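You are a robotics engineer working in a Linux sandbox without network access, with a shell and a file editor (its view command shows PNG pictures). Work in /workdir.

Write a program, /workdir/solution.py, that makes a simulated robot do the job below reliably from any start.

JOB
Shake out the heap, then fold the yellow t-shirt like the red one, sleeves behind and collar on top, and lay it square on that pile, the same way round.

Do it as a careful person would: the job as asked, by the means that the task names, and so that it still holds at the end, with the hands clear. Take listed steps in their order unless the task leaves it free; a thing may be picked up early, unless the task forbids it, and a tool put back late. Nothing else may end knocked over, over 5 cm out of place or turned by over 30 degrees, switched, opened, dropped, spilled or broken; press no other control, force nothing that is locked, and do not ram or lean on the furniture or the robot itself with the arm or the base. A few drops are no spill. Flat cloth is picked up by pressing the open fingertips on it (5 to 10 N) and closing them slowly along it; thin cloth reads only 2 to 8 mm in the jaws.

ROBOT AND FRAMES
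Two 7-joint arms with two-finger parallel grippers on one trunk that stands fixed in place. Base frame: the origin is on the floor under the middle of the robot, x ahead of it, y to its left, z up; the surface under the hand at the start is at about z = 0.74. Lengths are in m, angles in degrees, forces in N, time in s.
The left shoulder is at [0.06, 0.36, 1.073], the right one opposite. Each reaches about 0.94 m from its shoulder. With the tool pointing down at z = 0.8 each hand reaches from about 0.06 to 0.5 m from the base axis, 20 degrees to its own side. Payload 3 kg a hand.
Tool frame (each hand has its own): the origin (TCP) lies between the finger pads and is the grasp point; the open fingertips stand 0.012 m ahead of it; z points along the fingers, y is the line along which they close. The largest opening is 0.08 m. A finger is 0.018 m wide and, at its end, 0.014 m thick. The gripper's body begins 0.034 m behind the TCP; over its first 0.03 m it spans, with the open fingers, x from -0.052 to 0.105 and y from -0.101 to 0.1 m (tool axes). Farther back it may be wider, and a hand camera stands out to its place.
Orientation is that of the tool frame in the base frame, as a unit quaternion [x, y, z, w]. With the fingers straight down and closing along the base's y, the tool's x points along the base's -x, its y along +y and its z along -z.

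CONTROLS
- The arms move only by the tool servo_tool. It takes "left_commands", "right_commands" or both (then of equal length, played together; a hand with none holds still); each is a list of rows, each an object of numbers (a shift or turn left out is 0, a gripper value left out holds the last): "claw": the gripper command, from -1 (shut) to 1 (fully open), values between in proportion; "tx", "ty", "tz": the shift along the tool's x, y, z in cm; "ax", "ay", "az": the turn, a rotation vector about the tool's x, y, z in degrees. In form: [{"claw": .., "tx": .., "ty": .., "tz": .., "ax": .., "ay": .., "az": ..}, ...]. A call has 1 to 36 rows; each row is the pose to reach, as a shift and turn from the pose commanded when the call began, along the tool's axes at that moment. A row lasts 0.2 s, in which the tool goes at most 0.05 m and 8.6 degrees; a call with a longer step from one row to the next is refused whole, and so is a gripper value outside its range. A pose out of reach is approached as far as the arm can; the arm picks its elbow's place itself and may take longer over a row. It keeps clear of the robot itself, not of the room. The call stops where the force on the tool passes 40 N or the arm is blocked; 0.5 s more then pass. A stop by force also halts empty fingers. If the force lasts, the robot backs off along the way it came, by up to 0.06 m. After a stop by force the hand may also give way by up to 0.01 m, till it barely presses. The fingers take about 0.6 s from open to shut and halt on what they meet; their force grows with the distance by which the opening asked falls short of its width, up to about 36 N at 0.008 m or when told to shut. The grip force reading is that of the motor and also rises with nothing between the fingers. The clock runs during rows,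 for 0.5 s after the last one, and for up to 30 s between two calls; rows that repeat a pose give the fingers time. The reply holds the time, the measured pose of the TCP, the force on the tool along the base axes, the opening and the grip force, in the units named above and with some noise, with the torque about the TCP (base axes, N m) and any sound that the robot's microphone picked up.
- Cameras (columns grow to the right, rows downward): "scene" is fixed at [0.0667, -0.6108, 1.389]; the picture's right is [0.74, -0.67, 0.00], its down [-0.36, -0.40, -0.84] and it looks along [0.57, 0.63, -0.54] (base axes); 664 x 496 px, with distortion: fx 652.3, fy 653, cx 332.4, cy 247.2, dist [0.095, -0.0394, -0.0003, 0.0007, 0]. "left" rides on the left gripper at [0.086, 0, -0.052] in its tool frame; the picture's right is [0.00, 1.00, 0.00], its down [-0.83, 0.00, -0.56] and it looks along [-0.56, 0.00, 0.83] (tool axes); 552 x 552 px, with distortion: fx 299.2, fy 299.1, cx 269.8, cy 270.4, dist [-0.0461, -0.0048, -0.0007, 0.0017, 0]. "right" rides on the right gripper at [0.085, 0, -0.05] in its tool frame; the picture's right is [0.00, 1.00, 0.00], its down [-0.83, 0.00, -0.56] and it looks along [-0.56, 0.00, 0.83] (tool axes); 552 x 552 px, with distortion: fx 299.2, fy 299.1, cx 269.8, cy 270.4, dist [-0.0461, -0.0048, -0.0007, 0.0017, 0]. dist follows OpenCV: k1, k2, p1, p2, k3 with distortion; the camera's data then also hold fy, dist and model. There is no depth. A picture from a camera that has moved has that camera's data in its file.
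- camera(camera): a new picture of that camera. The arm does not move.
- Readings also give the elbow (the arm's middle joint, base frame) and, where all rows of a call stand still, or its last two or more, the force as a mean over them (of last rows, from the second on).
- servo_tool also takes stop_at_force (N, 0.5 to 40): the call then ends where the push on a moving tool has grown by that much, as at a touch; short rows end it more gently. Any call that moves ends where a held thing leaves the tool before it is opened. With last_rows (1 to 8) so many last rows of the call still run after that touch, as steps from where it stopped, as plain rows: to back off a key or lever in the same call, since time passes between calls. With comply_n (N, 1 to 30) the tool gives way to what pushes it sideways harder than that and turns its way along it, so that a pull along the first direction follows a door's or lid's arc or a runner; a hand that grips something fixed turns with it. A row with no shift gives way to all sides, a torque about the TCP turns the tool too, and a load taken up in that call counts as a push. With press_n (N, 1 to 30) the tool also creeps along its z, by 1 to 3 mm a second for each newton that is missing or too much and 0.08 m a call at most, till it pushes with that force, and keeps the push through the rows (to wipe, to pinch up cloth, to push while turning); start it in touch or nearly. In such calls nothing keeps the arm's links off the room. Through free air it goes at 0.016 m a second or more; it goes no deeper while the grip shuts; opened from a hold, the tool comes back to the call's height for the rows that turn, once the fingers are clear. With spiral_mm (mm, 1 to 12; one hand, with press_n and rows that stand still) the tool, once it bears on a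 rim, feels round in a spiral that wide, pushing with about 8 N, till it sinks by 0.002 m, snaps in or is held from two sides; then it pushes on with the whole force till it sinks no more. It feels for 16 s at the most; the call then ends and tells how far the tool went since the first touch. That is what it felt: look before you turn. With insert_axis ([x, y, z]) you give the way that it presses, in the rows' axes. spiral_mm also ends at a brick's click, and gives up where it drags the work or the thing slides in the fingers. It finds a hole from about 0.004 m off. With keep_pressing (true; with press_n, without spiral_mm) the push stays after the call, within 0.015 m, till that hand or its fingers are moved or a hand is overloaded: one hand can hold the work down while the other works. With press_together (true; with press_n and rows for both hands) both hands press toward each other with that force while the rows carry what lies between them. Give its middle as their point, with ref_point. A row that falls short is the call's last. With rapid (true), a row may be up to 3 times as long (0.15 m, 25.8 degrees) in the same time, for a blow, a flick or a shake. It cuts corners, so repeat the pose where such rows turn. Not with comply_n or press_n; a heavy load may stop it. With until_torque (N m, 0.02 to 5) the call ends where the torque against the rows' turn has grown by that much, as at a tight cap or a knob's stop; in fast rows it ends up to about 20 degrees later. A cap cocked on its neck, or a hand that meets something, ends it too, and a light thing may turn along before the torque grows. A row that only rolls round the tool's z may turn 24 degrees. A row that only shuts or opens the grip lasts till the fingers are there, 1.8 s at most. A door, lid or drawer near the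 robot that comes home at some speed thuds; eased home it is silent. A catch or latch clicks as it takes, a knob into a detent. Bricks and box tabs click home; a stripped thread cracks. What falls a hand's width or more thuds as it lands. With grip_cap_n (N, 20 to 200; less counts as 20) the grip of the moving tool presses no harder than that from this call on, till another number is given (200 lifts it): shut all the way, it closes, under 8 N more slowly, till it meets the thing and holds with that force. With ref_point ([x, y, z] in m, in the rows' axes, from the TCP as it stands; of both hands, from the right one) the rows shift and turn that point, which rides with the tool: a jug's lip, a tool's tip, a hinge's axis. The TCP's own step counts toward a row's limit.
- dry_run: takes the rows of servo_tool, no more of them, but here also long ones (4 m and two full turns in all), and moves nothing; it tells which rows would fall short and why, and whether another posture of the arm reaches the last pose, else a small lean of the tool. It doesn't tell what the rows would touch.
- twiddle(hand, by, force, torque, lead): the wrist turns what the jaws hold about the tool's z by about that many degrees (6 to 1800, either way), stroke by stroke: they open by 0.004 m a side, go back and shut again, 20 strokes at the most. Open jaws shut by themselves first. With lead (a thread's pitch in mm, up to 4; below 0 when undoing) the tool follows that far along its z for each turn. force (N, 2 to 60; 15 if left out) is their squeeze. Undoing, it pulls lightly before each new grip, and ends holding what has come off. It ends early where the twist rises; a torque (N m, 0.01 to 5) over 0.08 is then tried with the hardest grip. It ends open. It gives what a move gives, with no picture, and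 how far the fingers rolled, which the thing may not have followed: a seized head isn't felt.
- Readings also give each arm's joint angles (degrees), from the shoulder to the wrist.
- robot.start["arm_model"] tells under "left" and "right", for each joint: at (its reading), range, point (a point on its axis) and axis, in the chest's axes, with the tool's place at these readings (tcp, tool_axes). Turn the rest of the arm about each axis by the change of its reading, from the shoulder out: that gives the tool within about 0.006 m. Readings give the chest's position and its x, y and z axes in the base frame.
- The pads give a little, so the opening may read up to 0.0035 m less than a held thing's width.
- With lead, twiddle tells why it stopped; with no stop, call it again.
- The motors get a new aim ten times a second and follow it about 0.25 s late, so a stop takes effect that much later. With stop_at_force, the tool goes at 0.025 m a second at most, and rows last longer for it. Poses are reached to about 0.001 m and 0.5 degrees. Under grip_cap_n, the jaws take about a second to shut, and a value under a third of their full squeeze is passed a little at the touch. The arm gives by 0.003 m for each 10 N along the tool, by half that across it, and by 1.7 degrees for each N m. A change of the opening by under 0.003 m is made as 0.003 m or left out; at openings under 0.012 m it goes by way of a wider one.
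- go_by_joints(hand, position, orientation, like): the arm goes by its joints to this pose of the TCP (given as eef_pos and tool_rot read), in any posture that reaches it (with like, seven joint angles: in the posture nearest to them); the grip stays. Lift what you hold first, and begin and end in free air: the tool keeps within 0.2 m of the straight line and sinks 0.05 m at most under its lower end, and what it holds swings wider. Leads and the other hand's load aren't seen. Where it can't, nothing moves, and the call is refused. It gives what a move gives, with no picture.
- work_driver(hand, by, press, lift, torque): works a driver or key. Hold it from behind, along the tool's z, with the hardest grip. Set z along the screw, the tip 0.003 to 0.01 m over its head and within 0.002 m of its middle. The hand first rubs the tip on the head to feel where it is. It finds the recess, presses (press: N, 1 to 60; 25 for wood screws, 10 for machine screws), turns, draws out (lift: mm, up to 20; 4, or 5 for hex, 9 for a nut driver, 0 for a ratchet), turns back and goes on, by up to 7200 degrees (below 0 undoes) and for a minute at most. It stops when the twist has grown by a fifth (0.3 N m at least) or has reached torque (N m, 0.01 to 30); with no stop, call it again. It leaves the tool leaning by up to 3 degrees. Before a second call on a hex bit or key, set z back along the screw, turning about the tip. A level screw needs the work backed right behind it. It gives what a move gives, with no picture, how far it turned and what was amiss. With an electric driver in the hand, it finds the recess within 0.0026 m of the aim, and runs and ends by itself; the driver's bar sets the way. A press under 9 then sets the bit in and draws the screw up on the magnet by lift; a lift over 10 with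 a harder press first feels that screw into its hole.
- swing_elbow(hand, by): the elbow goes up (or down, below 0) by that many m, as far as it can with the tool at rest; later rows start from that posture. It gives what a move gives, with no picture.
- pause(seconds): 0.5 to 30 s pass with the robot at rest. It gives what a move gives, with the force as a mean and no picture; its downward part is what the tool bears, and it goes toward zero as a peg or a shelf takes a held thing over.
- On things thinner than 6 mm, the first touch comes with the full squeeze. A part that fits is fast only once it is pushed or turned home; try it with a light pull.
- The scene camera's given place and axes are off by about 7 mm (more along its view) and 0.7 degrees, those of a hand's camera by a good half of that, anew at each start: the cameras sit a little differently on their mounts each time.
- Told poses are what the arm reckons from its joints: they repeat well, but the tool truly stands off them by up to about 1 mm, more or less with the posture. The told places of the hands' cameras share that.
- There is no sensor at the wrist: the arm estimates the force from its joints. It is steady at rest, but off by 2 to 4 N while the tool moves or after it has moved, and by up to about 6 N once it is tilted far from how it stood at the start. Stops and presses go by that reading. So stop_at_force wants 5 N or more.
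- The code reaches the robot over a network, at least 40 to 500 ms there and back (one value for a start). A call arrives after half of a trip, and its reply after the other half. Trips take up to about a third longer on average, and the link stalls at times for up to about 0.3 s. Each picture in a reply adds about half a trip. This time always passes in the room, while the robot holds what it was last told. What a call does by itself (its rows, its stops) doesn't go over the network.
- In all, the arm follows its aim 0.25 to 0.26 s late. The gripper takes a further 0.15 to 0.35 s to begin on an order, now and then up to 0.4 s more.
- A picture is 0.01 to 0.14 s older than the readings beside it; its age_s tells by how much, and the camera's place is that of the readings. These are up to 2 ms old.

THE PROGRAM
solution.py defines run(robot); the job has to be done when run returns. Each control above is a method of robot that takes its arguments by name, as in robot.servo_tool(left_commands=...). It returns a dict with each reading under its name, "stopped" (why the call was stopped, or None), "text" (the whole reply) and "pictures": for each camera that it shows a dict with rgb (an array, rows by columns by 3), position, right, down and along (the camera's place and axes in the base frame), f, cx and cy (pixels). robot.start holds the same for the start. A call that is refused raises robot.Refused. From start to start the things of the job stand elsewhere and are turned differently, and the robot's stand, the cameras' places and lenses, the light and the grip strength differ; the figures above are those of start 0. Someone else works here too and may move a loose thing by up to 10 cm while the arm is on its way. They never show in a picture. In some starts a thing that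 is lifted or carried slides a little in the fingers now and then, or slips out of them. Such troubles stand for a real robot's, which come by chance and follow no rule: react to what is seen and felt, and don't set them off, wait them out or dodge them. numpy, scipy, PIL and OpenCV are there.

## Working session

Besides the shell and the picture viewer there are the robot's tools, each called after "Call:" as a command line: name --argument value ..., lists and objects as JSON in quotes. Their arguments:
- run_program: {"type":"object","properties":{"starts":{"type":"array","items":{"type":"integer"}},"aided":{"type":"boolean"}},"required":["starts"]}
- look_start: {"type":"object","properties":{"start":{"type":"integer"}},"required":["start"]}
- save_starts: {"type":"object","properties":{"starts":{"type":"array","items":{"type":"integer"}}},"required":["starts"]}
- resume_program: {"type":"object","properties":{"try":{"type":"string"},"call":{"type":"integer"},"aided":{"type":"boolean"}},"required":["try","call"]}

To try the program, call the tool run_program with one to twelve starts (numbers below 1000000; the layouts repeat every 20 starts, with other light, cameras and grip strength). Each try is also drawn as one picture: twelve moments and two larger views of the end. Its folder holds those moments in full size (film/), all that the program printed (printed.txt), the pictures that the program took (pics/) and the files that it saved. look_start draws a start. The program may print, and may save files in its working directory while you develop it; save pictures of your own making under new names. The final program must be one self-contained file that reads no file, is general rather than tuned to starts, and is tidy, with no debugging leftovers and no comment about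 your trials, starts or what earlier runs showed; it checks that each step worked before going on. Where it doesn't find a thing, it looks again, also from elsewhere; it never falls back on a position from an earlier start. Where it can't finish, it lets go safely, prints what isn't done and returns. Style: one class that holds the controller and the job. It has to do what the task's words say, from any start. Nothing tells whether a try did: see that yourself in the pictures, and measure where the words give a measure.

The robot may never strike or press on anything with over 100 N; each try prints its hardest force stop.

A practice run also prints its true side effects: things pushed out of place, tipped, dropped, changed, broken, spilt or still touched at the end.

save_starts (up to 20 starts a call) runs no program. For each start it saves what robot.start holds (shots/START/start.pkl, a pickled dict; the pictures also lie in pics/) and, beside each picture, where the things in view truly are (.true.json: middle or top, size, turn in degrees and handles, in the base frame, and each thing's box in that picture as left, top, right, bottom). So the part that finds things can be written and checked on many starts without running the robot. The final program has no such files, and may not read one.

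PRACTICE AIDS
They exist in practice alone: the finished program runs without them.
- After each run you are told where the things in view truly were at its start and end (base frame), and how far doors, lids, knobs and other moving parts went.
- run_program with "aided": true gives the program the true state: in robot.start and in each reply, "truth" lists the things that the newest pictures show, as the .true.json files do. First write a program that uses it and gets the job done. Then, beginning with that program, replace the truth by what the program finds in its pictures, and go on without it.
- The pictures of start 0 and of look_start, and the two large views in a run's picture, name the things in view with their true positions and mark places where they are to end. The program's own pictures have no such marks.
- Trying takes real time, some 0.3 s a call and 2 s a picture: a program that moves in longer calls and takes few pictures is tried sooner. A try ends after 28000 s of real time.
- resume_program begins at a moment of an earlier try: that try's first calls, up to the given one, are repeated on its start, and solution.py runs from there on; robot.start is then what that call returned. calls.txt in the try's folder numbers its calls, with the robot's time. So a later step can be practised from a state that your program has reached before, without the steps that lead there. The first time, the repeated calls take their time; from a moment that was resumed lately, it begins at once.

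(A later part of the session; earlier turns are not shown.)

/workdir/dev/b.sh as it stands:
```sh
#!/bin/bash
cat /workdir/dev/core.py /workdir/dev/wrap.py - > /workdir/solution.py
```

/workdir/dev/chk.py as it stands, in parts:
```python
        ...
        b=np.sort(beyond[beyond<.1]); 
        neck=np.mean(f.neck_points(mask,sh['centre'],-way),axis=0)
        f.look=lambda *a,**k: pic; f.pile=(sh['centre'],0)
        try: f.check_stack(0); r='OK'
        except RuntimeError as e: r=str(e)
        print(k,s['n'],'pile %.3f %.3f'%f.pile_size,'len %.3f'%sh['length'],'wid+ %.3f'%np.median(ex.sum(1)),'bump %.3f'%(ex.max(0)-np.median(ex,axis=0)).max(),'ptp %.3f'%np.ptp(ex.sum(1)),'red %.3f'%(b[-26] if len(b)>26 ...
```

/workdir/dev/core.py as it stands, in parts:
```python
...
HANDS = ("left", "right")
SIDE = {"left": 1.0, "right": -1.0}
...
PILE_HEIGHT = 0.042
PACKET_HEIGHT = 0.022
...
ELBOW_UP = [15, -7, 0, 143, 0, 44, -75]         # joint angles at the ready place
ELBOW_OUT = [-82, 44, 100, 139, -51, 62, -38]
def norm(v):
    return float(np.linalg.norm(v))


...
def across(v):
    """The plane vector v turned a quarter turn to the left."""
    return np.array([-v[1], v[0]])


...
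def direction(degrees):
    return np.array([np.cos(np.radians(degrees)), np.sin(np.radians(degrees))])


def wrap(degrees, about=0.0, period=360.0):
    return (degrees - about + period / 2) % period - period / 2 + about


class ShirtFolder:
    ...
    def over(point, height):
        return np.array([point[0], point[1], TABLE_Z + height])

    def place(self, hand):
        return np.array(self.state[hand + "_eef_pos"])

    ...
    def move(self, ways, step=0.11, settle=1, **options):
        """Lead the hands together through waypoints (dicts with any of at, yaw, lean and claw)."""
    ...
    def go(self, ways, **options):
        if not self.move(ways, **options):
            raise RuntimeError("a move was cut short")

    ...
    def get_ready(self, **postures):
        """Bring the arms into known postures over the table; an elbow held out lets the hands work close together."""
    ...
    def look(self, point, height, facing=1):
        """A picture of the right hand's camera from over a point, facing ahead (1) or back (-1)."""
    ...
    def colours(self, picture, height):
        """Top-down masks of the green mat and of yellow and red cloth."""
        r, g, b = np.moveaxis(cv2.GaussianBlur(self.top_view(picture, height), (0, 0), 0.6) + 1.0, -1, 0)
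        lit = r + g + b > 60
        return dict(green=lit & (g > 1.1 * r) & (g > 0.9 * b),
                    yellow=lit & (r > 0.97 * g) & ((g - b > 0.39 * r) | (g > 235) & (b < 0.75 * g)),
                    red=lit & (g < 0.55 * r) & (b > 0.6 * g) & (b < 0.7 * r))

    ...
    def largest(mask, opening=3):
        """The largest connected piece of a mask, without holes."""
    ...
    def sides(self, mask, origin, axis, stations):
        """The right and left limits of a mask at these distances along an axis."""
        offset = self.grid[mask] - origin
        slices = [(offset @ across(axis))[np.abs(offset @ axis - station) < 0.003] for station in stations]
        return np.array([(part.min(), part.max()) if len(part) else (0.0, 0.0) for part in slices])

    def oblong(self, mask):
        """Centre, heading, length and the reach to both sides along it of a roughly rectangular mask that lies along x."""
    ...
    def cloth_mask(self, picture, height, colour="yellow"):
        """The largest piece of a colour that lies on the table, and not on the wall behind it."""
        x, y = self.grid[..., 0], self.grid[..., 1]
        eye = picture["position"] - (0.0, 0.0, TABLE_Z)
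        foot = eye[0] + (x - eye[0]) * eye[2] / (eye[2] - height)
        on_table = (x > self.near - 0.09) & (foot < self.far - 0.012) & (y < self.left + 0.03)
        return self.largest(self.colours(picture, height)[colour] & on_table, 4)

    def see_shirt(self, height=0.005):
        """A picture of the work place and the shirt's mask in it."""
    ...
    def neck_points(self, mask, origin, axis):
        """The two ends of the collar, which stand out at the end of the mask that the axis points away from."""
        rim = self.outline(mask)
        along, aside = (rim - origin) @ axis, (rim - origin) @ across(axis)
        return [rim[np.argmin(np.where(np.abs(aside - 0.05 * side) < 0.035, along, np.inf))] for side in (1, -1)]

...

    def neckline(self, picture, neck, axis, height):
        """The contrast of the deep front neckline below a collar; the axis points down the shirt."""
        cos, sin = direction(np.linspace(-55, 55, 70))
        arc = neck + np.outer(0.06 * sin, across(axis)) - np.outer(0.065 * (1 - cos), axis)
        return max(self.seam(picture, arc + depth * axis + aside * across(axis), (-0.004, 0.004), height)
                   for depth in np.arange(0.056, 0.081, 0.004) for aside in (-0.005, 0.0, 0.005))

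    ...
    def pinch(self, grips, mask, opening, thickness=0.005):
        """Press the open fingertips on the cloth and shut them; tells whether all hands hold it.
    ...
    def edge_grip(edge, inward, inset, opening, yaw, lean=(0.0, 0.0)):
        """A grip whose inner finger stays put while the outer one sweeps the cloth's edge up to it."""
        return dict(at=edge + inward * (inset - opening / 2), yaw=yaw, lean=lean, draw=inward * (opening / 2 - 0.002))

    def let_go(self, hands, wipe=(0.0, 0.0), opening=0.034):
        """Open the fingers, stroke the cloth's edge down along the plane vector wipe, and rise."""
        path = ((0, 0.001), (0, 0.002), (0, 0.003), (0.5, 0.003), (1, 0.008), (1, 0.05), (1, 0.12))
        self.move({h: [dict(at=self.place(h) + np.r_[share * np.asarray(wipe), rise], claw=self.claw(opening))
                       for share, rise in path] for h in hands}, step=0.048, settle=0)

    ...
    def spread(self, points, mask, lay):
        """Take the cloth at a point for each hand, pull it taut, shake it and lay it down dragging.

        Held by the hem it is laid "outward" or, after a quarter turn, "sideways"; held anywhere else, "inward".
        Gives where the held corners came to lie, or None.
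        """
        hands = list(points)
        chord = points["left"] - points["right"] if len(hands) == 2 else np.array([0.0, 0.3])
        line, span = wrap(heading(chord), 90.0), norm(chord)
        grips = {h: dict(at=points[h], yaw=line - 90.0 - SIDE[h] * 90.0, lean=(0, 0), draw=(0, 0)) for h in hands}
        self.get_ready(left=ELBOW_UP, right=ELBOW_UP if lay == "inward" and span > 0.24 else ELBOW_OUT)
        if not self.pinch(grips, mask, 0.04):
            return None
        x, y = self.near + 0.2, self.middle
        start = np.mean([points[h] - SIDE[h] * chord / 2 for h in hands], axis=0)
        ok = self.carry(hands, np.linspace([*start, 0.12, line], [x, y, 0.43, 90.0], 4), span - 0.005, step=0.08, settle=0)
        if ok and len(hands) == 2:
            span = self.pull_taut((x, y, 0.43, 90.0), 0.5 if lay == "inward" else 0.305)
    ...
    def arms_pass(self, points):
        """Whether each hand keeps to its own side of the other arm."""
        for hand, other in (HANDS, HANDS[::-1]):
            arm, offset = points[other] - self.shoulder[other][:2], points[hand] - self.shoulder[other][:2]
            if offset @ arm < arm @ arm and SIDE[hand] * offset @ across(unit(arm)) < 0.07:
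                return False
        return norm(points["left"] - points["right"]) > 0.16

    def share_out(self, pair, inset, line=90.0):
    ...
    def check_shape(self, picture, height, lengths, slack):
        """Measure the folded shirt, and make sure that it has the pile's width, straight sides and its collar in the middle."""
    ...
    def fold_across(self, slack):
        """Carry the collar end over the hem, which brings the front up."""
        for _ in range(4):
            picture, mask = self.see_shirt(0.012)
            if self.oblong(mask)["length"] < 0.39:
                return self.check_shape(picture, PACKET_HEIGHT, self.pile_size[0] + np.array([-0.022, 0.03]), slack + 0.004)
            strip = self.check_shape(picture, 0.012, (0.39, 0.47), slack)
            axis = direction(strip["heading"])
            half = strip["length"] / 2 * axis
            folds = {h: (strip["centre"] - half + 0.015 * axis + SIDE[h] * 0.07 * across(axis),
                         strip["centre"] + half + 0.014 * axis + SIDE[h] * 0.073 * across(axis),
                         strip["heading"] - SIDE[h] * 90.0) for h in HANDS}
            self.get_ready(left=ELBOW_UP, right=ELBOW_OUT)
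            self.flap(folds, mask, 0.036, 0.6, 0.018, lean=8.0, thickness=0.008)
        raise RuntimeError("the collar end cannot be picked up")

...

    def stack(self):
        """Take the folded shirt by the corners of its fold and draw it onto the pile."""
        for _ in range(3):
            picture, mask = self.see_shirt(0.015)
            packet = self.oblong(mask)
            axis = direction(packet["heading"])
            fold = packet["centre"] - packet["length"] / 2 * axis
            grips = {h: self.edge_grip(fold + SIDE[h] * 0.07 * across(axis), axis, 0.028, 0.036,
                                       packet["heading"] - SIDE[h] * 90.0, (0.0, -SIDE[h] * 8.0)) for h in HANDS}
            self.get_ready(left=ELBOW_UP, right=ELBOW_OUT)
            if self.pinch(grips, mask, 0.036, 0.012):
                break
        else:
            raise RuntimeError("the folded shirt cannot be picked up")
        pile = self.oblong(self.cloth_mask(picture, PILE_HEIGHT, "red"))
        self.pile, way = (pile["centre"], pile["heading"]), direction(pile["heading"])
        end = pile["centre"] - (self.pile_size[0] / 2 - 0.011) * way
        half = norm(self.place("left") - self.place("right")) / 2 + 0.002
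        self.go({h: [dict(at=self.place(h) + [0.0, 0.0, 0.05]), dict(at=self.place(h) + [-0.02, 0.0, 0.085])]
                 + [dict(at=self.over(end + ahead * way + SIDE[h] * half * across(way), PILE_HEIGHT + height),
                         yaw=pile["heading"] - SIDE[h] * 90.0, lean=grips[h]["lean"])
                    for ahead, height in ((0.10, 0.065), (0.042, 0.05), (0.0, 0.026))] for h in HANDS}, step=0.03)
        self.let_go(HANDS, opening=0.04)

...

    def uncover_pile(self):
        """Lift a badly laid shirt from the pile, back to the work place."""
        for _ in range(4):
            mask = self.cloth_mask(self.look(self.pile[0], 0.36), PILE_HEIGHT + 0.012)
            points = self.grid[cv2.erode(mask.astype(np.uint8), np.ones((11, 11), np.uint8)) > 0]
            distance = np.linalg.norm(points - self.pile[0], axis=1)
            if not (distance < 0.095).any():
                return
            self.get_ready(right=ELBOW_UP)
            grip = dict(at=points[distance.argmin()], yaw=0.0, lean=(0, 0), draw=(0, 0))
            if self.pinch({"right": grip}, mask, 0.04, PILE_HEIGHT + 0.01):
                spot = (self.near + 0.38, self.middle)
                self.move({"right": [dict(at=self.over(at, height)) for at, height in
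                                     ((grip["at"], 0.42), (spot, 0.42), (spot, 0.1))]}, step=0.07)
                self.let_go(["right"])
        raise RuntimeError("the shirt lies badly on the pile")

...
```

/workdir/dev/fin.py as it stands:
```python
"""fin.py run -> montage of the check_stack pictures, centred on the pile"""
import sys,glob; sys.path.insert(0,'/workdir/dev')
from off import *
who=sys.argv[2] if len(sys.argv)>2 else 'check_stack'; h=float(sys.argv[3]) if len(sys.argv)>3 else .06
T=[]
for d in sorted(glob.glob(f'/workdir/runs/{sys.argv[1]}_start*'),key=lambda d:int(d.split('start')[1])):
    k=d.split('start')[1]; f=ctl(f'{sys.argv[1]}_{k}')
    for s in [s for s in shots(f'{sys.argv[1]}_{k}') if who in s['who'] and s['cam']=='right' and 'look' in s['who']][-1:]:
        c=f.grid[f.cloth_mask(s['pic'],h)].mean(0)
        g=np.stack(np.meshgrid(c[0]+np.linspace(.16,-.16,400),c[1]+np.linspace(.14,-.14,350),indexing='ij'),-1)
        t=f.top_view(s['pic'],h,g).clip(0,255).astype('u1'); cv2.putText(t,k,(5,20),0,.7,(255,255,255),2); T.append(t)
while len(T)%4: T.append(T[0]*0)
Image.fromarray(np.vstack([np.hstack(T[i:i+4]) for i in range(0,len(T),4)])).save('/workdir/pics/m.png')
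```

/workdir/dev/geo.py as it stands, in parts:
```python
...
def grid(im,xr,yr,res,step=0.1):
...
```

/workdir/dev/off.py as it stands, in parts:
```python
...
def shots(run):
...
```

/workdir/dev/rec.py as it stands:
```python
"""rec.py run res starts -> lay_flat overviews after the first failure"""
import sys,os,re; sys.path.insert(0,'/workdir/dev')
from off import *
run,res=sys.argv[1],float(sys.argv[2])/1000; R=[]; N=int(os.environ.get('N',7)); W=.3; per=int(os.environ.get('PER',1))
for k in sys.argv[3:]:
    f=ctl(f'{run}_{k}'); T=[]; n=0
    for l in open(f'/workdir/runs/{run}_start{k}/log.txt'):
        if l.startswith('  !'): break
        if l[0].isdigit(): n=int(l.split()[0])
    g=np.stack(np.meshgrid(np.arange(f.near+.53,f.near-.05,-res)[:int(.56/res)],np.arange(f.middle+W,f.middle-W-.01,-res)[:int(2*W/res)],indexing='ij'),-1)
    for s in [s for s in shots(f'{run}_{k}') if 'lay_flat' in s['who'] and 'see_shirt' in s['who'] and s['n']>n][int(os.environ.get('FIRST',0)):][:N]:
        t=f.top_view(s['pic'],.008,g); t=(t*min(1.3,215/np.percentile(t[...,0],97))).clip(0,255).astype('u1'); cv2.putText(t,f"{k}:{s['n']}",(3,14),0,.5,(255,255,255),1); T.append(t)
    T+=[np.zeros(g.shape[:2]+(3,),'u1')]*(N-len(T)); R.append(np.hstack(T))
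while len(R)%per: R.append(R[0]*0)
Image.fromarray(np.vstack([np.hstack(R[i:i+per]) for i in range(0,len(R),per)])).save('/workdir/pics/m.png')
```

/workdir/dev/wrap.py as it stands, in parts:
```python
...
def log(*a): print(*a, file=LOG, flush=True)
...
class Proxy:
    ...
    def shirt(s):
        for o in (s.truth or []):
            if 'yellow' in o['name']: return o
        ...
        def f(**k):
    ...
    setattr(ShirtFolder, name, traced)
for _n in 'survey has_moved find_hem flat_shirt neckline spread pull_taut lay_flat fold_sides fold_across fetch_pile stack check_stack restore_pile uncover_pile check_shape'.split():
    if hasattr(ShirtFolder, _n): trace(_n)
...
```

```bash
cd /workdir
python - <<'EOF'
p='/workdir/dev/core.py'; s=open(p).read()
def rep(a,b):
    global s
    assert s.count(a)==1,(s.count(a),a); s=s.replace(a,b)
rep('''red=lit & (g < 0.55 * r) & (b > 0.6 * g) & (b < 0.7 * r))''','''red=lit & (g < 0.55 * r) & (b > 0.6 * g) & (b < 0.7 * r),
                    pink=lit & (g < 0.76 * r) & (b > 0.8 * g) & (b < 0.76 * r))''')
rep('''    def neckline(self, picture, neck, axis, height):
        """The contrast of the deep front neckline below a collar; the axis points down the shirt."""''','''    def neckline(self, picture, neck, axis, height, play=0.005):
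        """The contrast of the deep front neckline below a collar, up to play aside; the axis points down the shirt."""''')
rep('''for aside in (-0.005, 0.0, 0.005))''','''for aside in np.linspace(-play, play, 7))''')
rep('''        return norm(points["left"] - points["right"]) > 0.16
''','''        chord = points["left"] - points["right"]
        return norm(chord) > (0.16 if chord[1] > 0.11 else 0.25)
''')
rep('''strip["centre"] + half + 0.014 * axis''','''strip["centre"] + half + 0.026 * axis''')
rep('''np.array([-0.022, 0.03]), slack + 0.004)''','''np.array([-0.012, 0.04]), slack + 0.004)''')
i=s.index('    def stack(self):'); j=s.index('    def uncover_pile(self):')
s=s[:i]+'''    def take_packet(self):
        """Take the folded shirt by the corners of its fold; gives the picture that it was found in."""
        for _ in range(4):
            picture, mask = self.see_shirt(0.015)
            packet = self.oblong(mask)
            axis, asides = direction(packet["heading"]), [SIDE[h] * 0.07 for h in HANDS]
            depths = self.sides(mask, packet["centre"], across(axis), asides)[:, 1]
            grips = {h: self.edge_grip(packet["centre"] + aside * across(axis) - depth * axis, axis, 0.028, 0.036,
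                                       packet["heading"] - SIDE[h] * 90.0, (0.0, -SIDE[h] * 8.0))
                     for h, aside, depth in zip(HANDS, asides, depths)}
            self.get_ready(left=ELBOW_UP, right=ELBOW_OUT)
            if self.pinch(grips, mask, 0.036, 0.012):
                return picture
        raise RuntimeError("the folded shirt cannot be picked up")

    def pile_creep(self):
        """How far the pile has been dragged along by the shirt, as the hands' cameras see its near end."""
        creeps = []
        for hand in HANDS:
            end = self.grid[self.largest(self.colours(self.picture(hand), PILE_HEIGHT - 0.008)["pink"])]
            if len(end) > 100:
                creeps.append(np.percentile((self.pile[0] - end) @ direction(self.pile[1]), 99) - self.pile_size[0] / 2)
        creeps = [creep for creep in creeps if -0.012 < creep < 0.04]
        return float(np.mean(creeps)) if creeps else 0.0

    def stack(self):
        """Draw the folded shirt onto the pile, following the pile where that gives way."""
        pile = self.oblong(self.cloth_mask(self.take_packet(), PILE_HEIGHT, "red"))
        self.pile, way = (pile["centre"], pile["heading"]), direction(pile["heading"])
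        half = norm(self.place("left") - self.place("right")) / 2 + 0.002

        def above(hand, ahead, height):
            at = self.pile[0] + (ahead - self.pile_size[0] / 2) * way + SIDE[hand] * half * across(way)
            return dict(at=self.over(at, PILE_HEIGHT + height), yaw=self.pile[1] - SIDE[hand] * 90.0,
                        lean=(0.0, -SIDE[hand] * 8.0))

        self.go({h: [dict(at=self.place(h) + [0.0, 0.0, 0.05]), dict(at=self.place(h) + [-0.02, 0.0, 0.085]),
                     above(h, 0.11, 0.065), above(h, 0.045, 0.05)] for h in HANDS}, step=0.03)
        for ahead, height in ((0.014, 0.04), (0.005, 0.026)):
            self.pile = (self.pile[0] - self.pile_creep() * way, self.pile[1])
            self.go({h: [above(h, ahead, height)] for h in HANDS}, step=0.02)
        self.let_go(HANDS, opening=0.04)

    def check_stack(self, slack):
        """Make sure that the shirt covers the pile, neatly folded and with its collar on top."""
        self.stacked = False
        picture, height = self.look(self.pile[0], 0.36), PILE_HEIGHT + PACKET_HEIGHT - 0.004
        packet = self.check_shape(picture, height, self.pile_size[0] + np.array([-0.004, 0.024]), slack + 0.002)
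        way = direction(packet["heading"])
        red = self.grid[self.colours(picture, PILE_HEIGHT)["red"]] - packet["centre"]
        beyond = (np.abs(red @ np.c_[way, across(way)]) - np.divide(self.pile_size, 2)).max(1)
        if np.count_nonzero((beyond > 0.022 + slack) & (beyond < 0.1)) > 25:
            raise RuntimeError("the shirt does not lie square on the pile")
        neck = packet["centre"] + packet["length"] / 2 * way
        if self.neckline(picture, neck, -way, height + 0.004, 0.015 + slack) < 0.045 - slack:
            raise RuntimeError("the collar does not show in the middle")
        self.stacked = True

'''+s[j:]
rep('''                spot = (self.near + 0.38, self.middle)
                self.move({"right": [dict(at=self.over(at, height)) for at, height in
                                     ((grip["at"], 0.42), (spot, 0.42), (spot, 0.1))]}, step=0.07)
''','''                first, last = ((self.near + 0.36, self.middle + aside) for aside in (0.07, -0.17))
                self.move({"right": [dict(at=self.over(at, height)) for at, height in
                                     ((grip["at"], 0.42), (first, 0.42), (first, 0.26), (last, 0.05))]}, step=0.07)
''')
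open(p,'w').write(s)
p='/workdir/dev/wrap.py'; s=open(p).read()
rep("uncover_pile check_shape'","uncover_pile check_shape pile_creep'")
open(p,'w').write(s)
p='/workdir/dev/chk.py'; s=open(p).read()
rep("        neck=np.mean(f.neck_points(mask,sh['centre'],-way),axis=0)\n","        neck=sh['centre']+sh['length']/2*way; best=max((f.neckline(pic,neck+a*across(way),-way,h+.004,0.0),a) for a in np.arange(-.03,.031,.005))\n")
rep("'neck %.3f'%((neck-sh['centre'])@across(way)),'line %.3f'%f.neckline(pic,neck,-way,h+.004)","'best %.3f at %.3f'%best,'line %.3f'%f.neckline(pic,neck,-way,h+.004,.015)")
open(p,'w').write(s)
EOF
python dev/chk.py 026; python dev/chk.py 023; cat dev/mock2.py | head -70
```

```text
22 105 pile 0.213 0.172 len 0.218 wid+ 0.018 bump 0.005 ptp 0.012 red 0.016 best 0.122 at 0.015 line 0.122 OK
23 107 pile 0.208 0.168 len 0.208 wid+ 0.024 bump 0.003 ptp 0.008 red 0.019 best 0.102 at 0.005 line 0.102 OK
25 135 pile 0.210 0.169 len 0.209 wid+ 0.003 bump 0.007 ptp 0.018 red 0.028 best 0.081 at 0.005 line 0.081 the shirt does not lie square on the pile
26 105 pile 0.206 0.167 len 0.215 wid+ 0.012 bump 0.005 ptp 0.012 red 0.020 best 0.093 at 0.015 line 0.093 OK
27 133 pile 0.210 0.171 len 0.220 wid+ 0.017 bump 0.004 ptp 0.014 red 0.031 best 0.110 at 0.000 line 0.110 the shirt does not lie square on the pile
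29 107 pile 0.210 0.170 len 0.208 wid+ 0.014 bump 0.007 ptp 0.016 red 0.014 best 0.126 at 0.000 line 0.126 OK
30 133 pile 0.214 0.174 len 0.214 wid+ 0.014 bump 0.001 ptp 0.008 red 0.021 best 0.090 at -0.005 line 0.090 OK
31 135 pile 0.209 0.170 len 0.209 wid+ 0.022 bump 0.002 ptp 0.008 red 0.009 best 0.109 at 0.005 line 0.109 OK
31 149 pile 0.209 0.170 len 0.211 wid+ 0.023 bump 0.002 ptp 0.006 red -1.000 best 0.109 at 0.010 line 0.109 OK
32 140 pile 0.210 0.170 len 0.218 wid+ 0.025 bump 0.003 ptp 0.004 red 0.019 best 0.116 at 0.005 line 0.116 OK
38 135 pile 0.211 0.171 len 0.216 wid+ 0.019 bump 0.002 ptp 0.010 red 0.020 best 0.099 at 0.005 line 0.099 OK
20 98 pile 0.209 0.170 len 0.211 wid+ 0.018 bump 0.003 ptp 0.006 red -1.000 best 0.112 at -0.015 line 0.112 OK
21 98 pile 0.213 0.172 len 0.227 wid+ 0.018 bump 0.003 ptp 0.010 red -1.000 best 0.145 at 0.015 line 0.145 OK
22 111 pile 0.213 0.172 len 0.217 wid+ 0.036 bump 0.003 ptp 0.016 red -1.000 best 0.117 at -0.005 line 0.117 the fold has not the size of the pile
23 101 pile 0.208 0.169 len 0.201 wid+ 0.034 bump 0.003 ptp 0.006 red 0.009 best 0.111 at 0.000 line 0.111 the fold has not the size of the pile
24 98 pile 0.208 0.169 len 0.201 wid+ 0.035 bump 0.001 ptp 0.002 red 0.009 best 0.127 at 0.000 line 0.127 the fold has not the size of the pile
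27 132 pile 0.210 0.171 len 0.211 wid+ 0.039 bump 0.002 ptp 0.008 red -1.000 best 0.099 at 0.005 line 0.099 the fold has not the size of the pile
30 125 pile 0.213 0.173 len 0.219 wid+ 0.045 bump 0.002 ptp 0.006 red 0.011 best 0.095 at -0.005 line 0.095 the fold has not the size of the pile
34 102 pile 0.211 0.172 len 0.212 wid+ 0.021 bump 0.002 ptp 0.004 red -1.000 best 0.092 at 0.000 line 0.092 OK
35 127 pile 0.207 0.168 len 0.215 wid+ 0.022 bump 0.006 ptp 0.010 red 0.020 best 0.105 at 0.000 line 0.105 OK
37 98 pile 0.207 0.168 len 0.210 wid+ 0.009 bump 0.002 ptp 0.004 red -1.000 best 0.110 at 0.000 line 0.110 OK
"""Scripted world: polygons change as the program acts; checks for Python errors, row limits and reach."""
import sys,os,numpy as np,cv2
sys.path.insert(0,'/workdir/dev')
from kin import Kin
os.makedirs('/tmp/mock',exist_ok=True); os.chdir('/tmp/mock')
exec(compile(open('/workdir/solution.py').read(),'solution.py','exec'))
near,left=float(sys.argv[1]),float(sys.argv[2]); mid=min(left-.235,0)
m=Kin(0,near+.57,left,0.05); W=dict(stage=0,pile=np.array([near+.165,float(sys.argv[3])]),h=10.)
def draw():
    t=np.full((1200,1600,3),120,np.uint8)
    def poly(P,c,th=0):
        P=np.array([[(0.6-y)*1000,(1.2-x)*1000] for x,y in P]).astype('i4')
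        cv2.polylines(t,[P],False,c,th) if th else cv2.fillPoly(t,[P],c)
    poly([(near,left),(near+.57,left),(near+.57,-1),(near,-1)],(100,160,120))
    u=direction(W['h']); v=across(u); k=1.1
    poly([W['pile']+a*.103*k*u+b*.083*k*v for a,b in((1,1),(1,-1),(-1,-1),(-1,1))],(200,70,60))
    Y=(230,180,50); D=(150,110,30); N=np.array([near+.01,mid]); s=W['stage']
    def sym(half): poly([N+p for p in half+[(a,-b) for a,b in half[::-1]]],Y)
    if s==0: poly([(.45,-.05),(.62,-.12),(.58,-.24),(.44,-.15)],Y)
    elif s==1: sym([(.03,.22),(.1,.16),(.33,.16)]); poly([N+(.315,.16),N+(.315,-.16)],D,2)
    elif s in(2,4):
        sym([(.012,.03),(0,.053),(.05,.16),(.105,.2),(.175,.16),(.43,.16)])
        if s==2: poly([N+(.07-.065*(1-np.cos(a)),.06*np.sin(a)) for a in np.linspace(-1.2,1.2,20)],D,2)
    elif s==3: x=min(near+.24,.56); poly([(x-.16,.02),(x+.16,.02),(x+.16,-.2),(x-.2,-.25)],Y)
    elif s in(5,6): sym([(.012,.03),(0,.053),(.05,.16),(.105,.2),(.175,.16),(.43,.09)]) if s==6 else sym([(.012,.03),(0,.053),(.05,.16),(.105,.2),(.175,.16),(.43,.16)])
    elif s in(7,8): sym([(.012,.03),(0,.053),(.02,.09),(.43,.09)])
    elif s==9: sym([(.23,.09),(.43,.09),(.45,.053),(.44,.03)])
    else: poly([W['pile']+a*.108*k*u+b*.09*k*v for a,b in((1,1),(1,-1),(-1,-1),(-1,1))],Y)
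    m.tex=t
draw(); px,f=begin(m)
lg=f.let_go
def let_go(*a,**k): lg(*a,**k); W['stage']+=1; draw()
f.let_go=let_go; f.has_moved=lambda *a:False
pp=f.push_pile
def push(mask,goal,angle): pp(mask,goal,angle); W['pile']=np.array(goal); W['h']=angle; draw()
f.push_pile=push
f.do_job(); print('stage',W['stage'],'time',m.t,'least clearance',m.least)
```

```bash
cd /workdir && dev/b.sh </dev/null && timeout 500 python dev/mock2.py 0.36 0.26 -0.55 2>&1 | tail -8; grep -E '^  [=!]|reach|REFUSED' /tmp/mock/log.txt | cut -c1-170 | sed -n 18,50p
```

```text
  File "solution.py", line 814, in finish
  File "solution.py", line 886, in traced
  File "solution.py", line 807, in restore_pile
  File "solution.py", line 886, in traced
  File "solution.py", line 792, in uncover_pile
  File "solution.py", line 439, in pinch
  File "solution.py", line 867, in f
Late
  = pull_taut  0.305
  = spread [outward] [[0.803,0.152],[0.803,-0.152]]
  = flat_shirt  {neck=[0.374,0.006] axis=[1.0,-0.011] length=0.427}
  = neckline  0.000
  = lay_flat  {neck=[0.374,0.006] axis=[1.0,-0.011] length=0.427 turned=True}
  = fold_sides  None
  = check_shape  {centre=[0.587,0.001] heading=-0.017 length=0.422 limits=88,88,89,89,89,89,89,89|90,90,87,87,87,89,89,87 mask=mask}
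  = check_shape  {centre=[0.706,0.001] heading=-0.000 length=0.212 limits=87,87,87,87,87,87,87,87|87,87,87,87,87,87,87,87 mask=mask}
  = fold_across  {centre=[0.706,0.001] heading=-0.000 length=0.212 limits=87,87,87,87,87,87,87,87|87,87,87,87,87,87,87,87 mask=mask}
  = fetch_pile  None
  = pile_creep  0.002
  = pile_creep  0.006
  = stack  None
  = check_shape  {centre=[0.428,0.004] heading=0.000 length=0.204 limits=86,86,86,86,86,86,86,86|86,86,86,86,86,86,86,86 mask=mask}
  = neckline  0.000
  ! check_stack the collar does not show in the middle
  ! uncover_pile the shirt lies badly on the pile
  ! restore_pile the shirt lies badly on the pile
  ! uncover_pile the shirt lies badly on the pile
  ! restore_pile the shirt lies badly on the pile
```

Call:
run_program --starts '[40,41,44,45,47,48,53,54,55,56,57,59]' --aided true

```text
start 40: the program ran to its end; ended at 278 s after 126 calls; force stops 0; side effects: none; picture: runs/027_start40/film.png
truly, at the start (base frame, m): yellow t-shirt middle [0.53, -0.131, 0.772], its own corners (two of the hem, then the upper outer ends) [[0.451, -0.136, 0.741], [0.523, -0.126, 0.741], [0.579, -0.229, 0.741], [0.475, -0.054, 0.741]], the middle of its top edge [0.614, -0.153, 0.745], 20% lying open; folded red t-shirt middle [0.483, -0.464, 0.771], turned -95.0 degrees; folded blue t-shirt middle [0.493, -0.466, 0.75], turned -98.0 degrees; green washing tub middle [0.769, -0.531, 0.782], turned -93.0 degrees
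truly, at the end (base frame, m): yellow t-shirt middle [0.484, -0.456, 0.794], its own corners (two of the hem, then the upper outer ends) [[0.557, -0.439, 0.789], [0.559, -0.507, 0.792], [0.492, -0.48, 0.793], [0.516, -0.402, 0.798]], the middle of its top edge [0.594, -0.483, 0.783], 28% lying open; folded red t-shirt middle [0.501, -0.459, 0.771], turned -99.0 degrees; folded blue t-shirt middle [0.513, -0.467, 0.75], turned -98.0 degrees
Done: the yellow t-shirt lies folded on the pile.

start 41: the program ran to its end; ended at 242 s after 126 calls; force stops 0; side effects: none; picture: runs/027_start41/film.png
truly, at the start (base frame, m): yellow t-shirt middle [0.53, -0.08, 0.772], its own corners (two of the hem, then the upper outer ends) [[0.451, -0.085, 0.741], [0.523, -0.076, 0.741], [0.579, -0.179, 0.741], [0.475, -0.004, 0.741]], the middle of its top edge [0.614, -0.102, 0.745], 20% lying open; folded red t-shirt middle [0.473, -0.523, 0.771], turned -76.0 degrees; folded blue t-shirt middle [0.483, -0.511, 0.75], turned -79.0 degrees; green washing tub middle [0.761, -0.486, 0.782], turned -90.0 degrees
truly, at the end (base frame, m): yellow t-shirt middle [0.467, -0.524, 0.794], its own corners (two of the hem, then the upper outer ends) [[0.548, -0.494, 0.791], [0.537, -0.514, 0.795], [0.494, -0.599, 0.789], [0.502, -0.547, 0.807]], the middle of its top edge [0.573, -0.51, 0.785], 27% lying open; folded red t-shirt middle [0.488, -0.513, 0.771], turned -79.0 degrees; folded blue t-shirt middle [0.5, -0.505, 0.75], turned -78.0 degrees
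Done: the yellow t-shirt lies folded on the pile.

start 44: the program ran to its end; ended at 259 s after 125 calls; force stops 0; side effects: none; picture: runs/027_start44/film.png
truly, at the start (base frame, m): yellow t-shirt middle [0.53, -0.18, 0.772], its own corners (two of the hem, then the upper outer ends) [[0.451, -0.185, 0.741], [0.523, -0.176, 0.741], [0.58, -0.279, 0.741], [0.475, -0.104, 0.741]], the middle of its top edge [0.614, -0.202, 0.745], 20% lying open; folded red t-shirt middle [0.475, -0.555, 0.771], turned -87.0 degrees; folded blue t-shirt middle [0.486, -0.55, 0.75], turned -90.0 degrees
truly, at the end (base frame, m): yellow t-shirt middle [0.479, -0.546, 0.794], its own corners (two of the hem, then the upper outer ends) [[0.555, -0.526, 0.795], [0.546, -0.581, 0.792], [0.518, -0.554, 0.787], [0.494, -0.486, 0.796]], the middle of its top edge [0.593, -0.538, 0.783], 29% lying open; folded red t-shirt middle [0.495, -0.549, 0.771], turned -88.0 degrees; folded blue t-shirt middle [0.51, -0.547, 0.75], turned -88.0 degrees
Done: the yellow t-shirt lies folded on the pile.

start 45: the program ran to its end; ended at 329 s after 156 calls; force stops 0; side effects: none; picture: runs/027_start45/film.png
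truly, at the start (base frame, m): yellow t-shirt middle [0.474, -0.149, 0.772], its own corners (two of the hem, then the upper outer ends) [[0.553, -0.144, 0.741], [0.481, -0.154, 0.741], [0.425, -0.051, 0.741], [0.529, -0.226, 0.741]], the middle of its top edge [0.39, -0.127, 0.745], 20% lying open; folded red t-shirt middle [0.433, -0.584, 0.771], turned -68.0 degrees; folded blue t-shirt middle [0.441, -0.576, 0.75], turned -70.0 degrees; green washing tub middle [0.72, -0.59, 0.782], turned -91.0 degrees
truly, at the end (base frame, m): yellow t-shirt middle [0.443, -0.576, 0.795], its own corners (two of the hem, then the upper outer ends) [[0.504, -0.541, 0.792], [0.518, -0.572, 0.79], [0.472, -0.596, 0.789], [0.459, -0.557, 0.786]], the middle of its top edge [0.552, -0.539, 0.783], 28% lying open; folded red t-shirt middle [0.465, -0.561, 0.771], turned -71.0 degrees; folded blue t-shirt middle [0.479, -0.557, 0.75], turned -69.0 degrees
Done: the yellow t-shirt lies folded on the pile.

start 47: the program ran to its end; ended at 320 s after 153 calls; force stops 0; side effects: none; picture: runs/027_start47/film.png
truly, at the start (base frame, m): yellow t-shirt middle [0.524, -0.249, 0.772], its own corners (two of the hem, then the upper outer ends) [[0.603, -0.244, 0.741], [0.531, -0.254, 0.741], [0.475, -0.151, 0.741], [0.579, -0.326, 0.741]], the middle of its top edge [0.44, -0.227, 0.745], 20% lying open; folded red t-shirt middle [0.472, -0.563, 0.771], turned -98.0 degrees; folded blue t-shirt middle [0.482, -0.567, 0.75], turned -100.0 degrees
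truly, at the end (base frame, m): yellow t-shirt middle [0.468, -0.557, 0.794], its own corners (two of the hem, then the upper outer ends) [[0.557, -0.532, 0.785], [0.531, -0.599, 0.794], [0.504, -0.538, 0.796], [0.483, -0.593, 0.807]], the middle of its top edge [0.585, -0.571, 0.783], 30% lying open; folded red t-shirt middle [0.493, -0.559, 0.771], turned -100.0 degrees; folded blue t-shirt middle [0.505, -0.569, 0.75], turned -100.0 degrees
Done: the yellow t-shirt lies folded on the pile.

start 48: the program ran to its end; ended at 323 s after 178 calls; force stops 0; side effects: tee pile was pushed out of place; child tee is still touched; picture: runs/027_start48/film.png
truly, at the start (base frame, m): yellow t-shirt middle [0.474, -0.199, 0.772], its own corners (two of the hem, then the upper outer ends) [[0.553, -0.194, 0.741], [0.481, -0.204, 0.741], [0.425, -0.101, 0.741], [0.529, -0.276, 0.741]], the middle of its top edge [0.39, -0.177, 0.745], 20% lying open; folded red t-shirt middle [0.414, -0.604, 0.771], turned -79.0 degrees; folded blue t-shirt middle [0.425, -0.592, 0.75], turned -82.0 degrees; green washing tub middle [0.722, -0.561, 0.782], turned -89.0 degrees
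truly, at the end (base frame, m): yellow t-shirt middle [0.338, -0.03, 0.794], its own corners (two of the hem, then the upper outer ends) [[0.404, -0.009, 0.79], [0.412, -0.061, 0.79], [0.343, -0.056, 0.786], [0.375, -0.072, 0.796]], the middle of its top edge [0.453, -0.023, 0.783], 28% lying open; folded red t-shirt middle [0.359, -0.03, 0.771], turned -89.0 degrees; folded blue t-shirt middle [0.379, -0.026, 0.75], turned -88.0 degrees
Trouble: a move was cut short
Trouble: a move was cut short
Trouble: a move was cut short
Trouble: a move was cut short
Trouble: a move was cut short
Not done: the yellow t-shirt does not lie neatly folded on the pile.
Trouble: a move was cut short
Not done: the pile may not stand where it stood.

start 53: the program ran to its end; ended at 238 s after 126 calls; force stops 0; side effects: none; picture: runs/027_start53/film.png
truly, at the start (base frame, m): yellow t-shirt middle [0.53, -0.08, 0.772], its own corners (two of the hem, then the upper outer ends) [[0.451, -0.085, 0.741], [0.523, -0.076, 0.741], [0.579, -0.179, 0.741], [0.475, -0.004, 0.741]], the middle of its top edge [0.614, -0.102, 0.745], 20% lying open; folded red t-shirt middle [0.464, -0.474, 0.771], turned -96.0 degrees; folded blue t-shirt middle [0.474, -0.477, 0.75], turned -99.0 degrees; green washing tub middle [0.773, -0.484, 0.782], turned -91.0 degrees
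truly, at the end (base frame, m): yellow t-shirt middle [0.456, -0.47, 0.795], its own corners (two of the hem, then the upper outer ends) [[0.535, -0.461, 0.79], [0.513, -0.481, 0.797], [0.473, -0.543, 0.798], [0.476, -0.424, 0.799]], the middle of its top edge [0.571, -0.488, 0.783], 27% lying open; folded red t-shirt middle [0.476, -0.47, 0.771], turned -98.0 degrees; folded blue t-shirt middle [0.488, -0.479, 0.75], turned -98.0 degrees
Done: the yellow t-shirt lies folded on the pile.

start 54: the program ran to its end; ended at 403 s after 194 calls; force stops 0; side effects: tee pile was pushed out of place; child tee is still touched; picture: runs/027_start54/film.png
truly, at the start (base frame, m): yellow t-shirt middle [0.48, -0.131, 0.772], its own corners (two of the hem, then the upper outer ends) [[0.401, -0.136, 0.741], [0.473, -0.126, 0.741], [0.529, -0.229, 0.741], [0.425, -0.054, 0.741]], the middle of its top edge [0.564, -0.153, 0.745], 20% lying open; folded red t-shirt middle [0.412, -0.573, 0.771], turned -99.0 degrees; folded blue t-shirt middle [0.422, -0.576, 0.75], turned -101.0 degrees; green washing tub middle [0.719, -0.531, 0.782], turned -89.0 degrees
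truly, at the end (base frame, m): yellow t-shirt middle [0.621, -0.002, 0.753], its own corners (two of the hem, then the upper outer ends) [[0.686, 0.011, 0.758], [0.705, -0.036, 0.755], [0.619, 0.001, 0.756], [0.673, 0.067, 0.756]], the middle of its top edge [0.723, -0.015, 0.754], 25% lying open; folded blue t-shirt middle [0.368, -0.006, 0.75], turned -90.0 degrees; folded red t-shirt middle [0.36, -0.008, 0.771], turned -89.0 degrees
Trouble: the fold is not square
dev time limit

start 55: the program ran to its end; ended at 342 s after 169 calls; force stops 2, the hardest at 40 N; side effects: none; picture: runs/027_start55/film.png
truly, at the start (base frame, m): yellow t-shirt middle [0.474, -0.199, 0.772], its own corners (two of the hem, then the upper outer ends) [[0.553, -0.194, 0.741], [0.481, -0.204, 0.741], [0.425, -0.101, 0.741], [0.529, -0.276, 0.741]], the middle of its top edge [0.39, -0.177, 0.745], 20% lying open; folded red t-shirt middle [0.451, -0.628, 0.771], turned -89.0 degrees; folded blue t-shirt middle [0.461, -0.624, 0.75], turned -91.0 degrees
truly, at the end (base frame, m): yellow t-shirt middle [0.436, -0.62, 0.794], its own corners (two of the hem, then the upper outer ends) [[0.506, -0.6, 0.792], [0.502, -0.646, 0.788], [0.464, -0.665, 0.798], [0.449, -0.604, 0.787]], the middle of its top edge [0.56, -0.606, 0.783], 29% lying open; folded red t-shirt middle [0.454, -0.621, 0.771], turned -91.0 degrees; folded blue t-shirt middle [0.467, -0.621, 0.75], turned -91.0 degrees
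Done: the yellow t-shirt lies folded on the pile.

start 56: the program ran to its end; ended at 324 s after 152 calls; force stops 0; side effects: none; picture: runs/027_start56/film.png
truly, at the start (base frame, m): yellow t-shirt middle [0.524, -0.149, 0.772], its own corners (two of the hem, then the upper outer ends) [[0.603, -0.144, 0.741], [0.531, -0.154, 0.741], [0.475, -0.051, 0.741], [0.579, -0.226, 0.741]], the middle of its top edge [0.44, -0.127, 0.745], 20% lying open; folded red t-shirt middle [0.453, -0.527, 0.771], turned -89.0 degrees; folded blue t-shirt middle [0.463, -0.523, 0.75], turned -91.0 degrees; green washing tub middle [0.784, -0.555, 0.782], turned -89.0 degrees
truly, at the end (base frame, m): yellow t-shirt middle [0.465, -0.519, 0.795], its own corners (two of the hem, then the upper outer ends) [[0.526, -0.519, 0.791], [0.543, -0.544, 0.794], [0.485, -0.57, 0.795], [0.475, -0.478, 0.792]], the middle of its top edge [0.58, -0.524, 0.783], 29% lying open; folded red t-shirt middle [0.487, -0.519, 0.771], turned -91.0 degrees; folded blue t-shirt middle [0.508, -0.519, 0.75], turned -91.0 degrees
Done: the yellow t-shirt lies folded on the pile.

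start 57: the program ran to its end; ended at 240 s after 123 calls; force stops 0; side effects: none; picture: runs/027_start57/film.png
truly, at the start (base frame, m): yellow t-shirt middle [0.58, -0.131, 0.772], its own corners (two of the hem, then the upper outer ends) [[0.501, -0.136, 0.741], [0.573, -0.126, 0.741], [0.629, -0.229, 0.741], [0.525, -0.054, 0.741]], the middle of its top edge [0.664, -0.153, 0.745], 20% lying open; folded red t-shirt middle [0.517, -0.471, 0.771], turned -91.0 degrees; folded blue t-shirt middle [0.527, -0.469, 0.75], turned -93.0 degrees
truly, at the end (base frame, m): yellow t-shirt middle [0.51, -0.463, 0.794], its own corners (two of the hem, then the upper outer ends) [[0.59, -0.451, 0.792], [0.564, -0.51, 0.79], [0.521, -0.527, 0.795], [0.516, -0.38, 0.796]], the middle of its top edge [0.627, -0.454, 0.783], 30% lying open; folded red t-shirt middle [0.526, -0.467, 0.771], turned -91.0 degrees; folded blue t-shirt middle [0.533, -0.469, 0.75], turned -92.0 degrees
Done: the yellow t-shirt lies folded on the pile.

start 59: the program ran to its end; ended at 339 s after 168 calls; force stops 0; side effects: none; picture: runs/027_start59/film.png
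truly, at the start (base frame, m): yellow t-shirt middle [0.524, -0.199, 0.772], its own corners (two of the hem, then the upper outer ends) [[0.603, -0.194, 0.741], [0.531, -0.204, 0.741], [0.475, -0.101, 0.741], [0.579, -0.276, 0.741]], the middle of its top edge [0.44, -0.177, 0.745], 20% lying open; folded red t-shirt middle [0.482, -0.622, 0.771], turned -74.0 degrees; folded blue t-shirt middle [0.491, -0.61, 0.75], turned -77.0 degrees
truly, at the end (base frame, m): yellow t-shirt middle [0.49, -0.611, 0.793], its own corners (two of the hem, then the upper outer ends) [[0.568, -0.561, 0.794], [0.583, -0.607, 0.792], [0.52, -0.586, 0.798], [0.52, -0.641, 0.804]], the middle of its top edge [0.587, -0.57, 0.786], 28% lying open; folded red t-shirt middle [0.515, -0.607, 0.771], turned -76.0 degrees; folded blue t-shirt middle [0.525, -0.601, 0.75], turned -76.0 degrees
Done: the yellow t-shirt lies folded on the pile.
```

```bash
cd /workdir; python dev/chk.py 027; python dev/stk.py 027 | cut -c1-250; python dev/fin.py 027; python - <<'EOF'
import sys,glob,re; sys.path.insert(0,'/workdir/dev')
from off import *
T=[]
for d in sorted(glob.glob('/workdir/runs/027_start*')):
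    k=d.split('start')[1]; S=shots('027_'+k)
    C=[s for s in S if 'pile_creep' in s['who']]
    print(k,[l.split()[-1] for l in open(d+'/log.txt') if '= pile_creep' in l],[[o['centre'][:2] for o in s['truth'] if 'red' in o['name']] for s in C[::2]])
    if k in('40','48','56'): T.append(np.hstack([cv2.resize(s['pic']['rgb'],(380,380)) for s in C[:4]]))
Image.fromarray(np.vstack(T)).save('/workdir/pics/n.png')
EOF
```

```text
40 111 pile 0.211 0.173 len 0.223 wid+ 0.018 bump 0.004 ptp 0.012 red -1.000 best 0.119 at -0.005 line 0.119 OK
40 125 pile 0.211 0.173 len 0.221 wid+ 0.017 bump 0.004 ptp 0.014 red -1.000 best 0.127 at -0.005 line 0.127 OK
41 111 pile 0.209 0.170 len 0.208 wid+ 0.004 bump 0.006 ptp 0.016 red 0.006 best 0.126 at -0.010 line 0.126 OK
41 125 pile 0.209 0.170 len 0.211 wid+ 0.005 bump 0.006 ptp 0.014 red 0.005 best 0.122 at -0.010 line 0.122 OK
44 110 pile 0.209 0.169 len 0.228 wid+ 0.018 bump 0.002 ptp 0.006 red -1.000 best 0.121 at 0.000 line 0.121 OK
44 124 pile 0.209 0.169 len 0.224 wid+ 0.020 bump 0.001 ptp 0.004 red -1.000 best 0.119 at 0.000 line 0.119 OK
45 141 pile 0.213 0.171 len 0.225 wid+ 0.013 bump 0.003 ptp 0.008 red 0.005 best 0.136 at -0.005 line 0.136 OK
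45 155 pile 0.213 0.171 len 0.223 wid+ 0.016 bump 0.002 ptp 0.006 red -1.000 best 0.141 at 0.000 line 0.141 OK
47 138 pile 0.204 0.166 len 0.217 wid+ 0.027 bump 0.003 ptp 0.011 red -1.000 best 0.117 at 0.010 line 0.117 OK
47 152 pile 0.204 0.166 len 0.217 wid+ 0.025 bump 0.003 ptp 0.011 red -1.000 best 0.125 at 0.005 line 0.125 OK
53 111 pile 0.209 0.171 len 0.220 wid+ 0.003 bump 0.002 ptp 0.004 red -1.000 best 0.127 at 0.000 line 0.127 OK
53 125 pile 0.209 0.171 len 0.221 wid+ 0.002 bump 0.002 ptp 0.005 red -1.000 best 0.132 at 0.000 line 0.132 OK
55 141 pile 0.211 0.170 len 0.239 wid+ 0.014 bump 0.003 ptp 0.012 red -1.000 best 0.109 at 0.015 line 0.109 the fold has not the size of the pile
55 168 pile 0.211 0.170 len 0.234 wid+ 0.014 bump 0.003 ptp 0.010 red -1.000 best 0.113 at 0.015 line 0.113 OK
56 137 pile 0.209 0.170 len 0.226 wid+ 0.019 bump 0.003 ptp 0.008 red -1.000 best 0.121 at -0.005 line 0.121 OK
56 151 pile 0.209 0.170 len 0.218 wid+ 0.020 bump 0.001 ptp 0.004 red -1.000 best 0.107 at -0.005 line 0.107 OK
57 109 pile 0.207 0.168 len 0.228 wid+ 0.026 bump 0.007 ptp 0.023 red -1.000 best 0.132 at 0.005 line 0.132 OK
57 122 pile 0.207 0.168 len 0.226 wid+ 0.026 bump 0.006 ptp 0.024 red -1.000 best 0.130 at 0.005 line 0.130 OK
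59 153 pile 0.207 0.168 len 0.209 wid+ 0.017 bump 0.003 ptp 0.008 red 0.011 best 0.104 at 0.010 line 0.104 OK
59 167 pile 0.207 0.168 len 0.212 wid+ 0.018 bump 0.003 ptp 0.006 red 0.009 best 0.108 at 0.010 line 0.108 OK
40 ['0.007', '0.000'] [[[0.406, -0.006]], [[0.406, -0.006]]]
41 ['0.012', '0.002'] [[[0.403, 0.0]], [[0.403, 0.0]]]
44 ['0.012', '0.000'] [[[0.414, -0.044]], [[0.414, -0.044]]]
45 ['0.016', '0.000'] [[[0.36, 0.008]], [[0.36, 0.008]]]
47 ['0.014', '0.005'] [[[0.429, -0.086]], [[0.429, -0.086]]]
48 ['0.014', '0.003'] [[[0.359, -0.03]], [[0.359, -0.03]]]
53 ['0.012', '0.000'] [[[0.413, -0.007]], [[0.413, -0.007]]]
54 [] []
55 ['0.012', '0.001'] [[[0.365, -0.021]], [[0.365, -0.021]]]
56 ['0.023', '0.000'] [[[0.405, -0.015]], [[0.405, -0.015]]]
57 ['0.009', '0.000'] [[[0.471, -0.045]], [[0.471, -0.045]]]
59 ['0.023', '0.000'] [[[0.43, -0.039]], [[0.43, -0.039]]]
```

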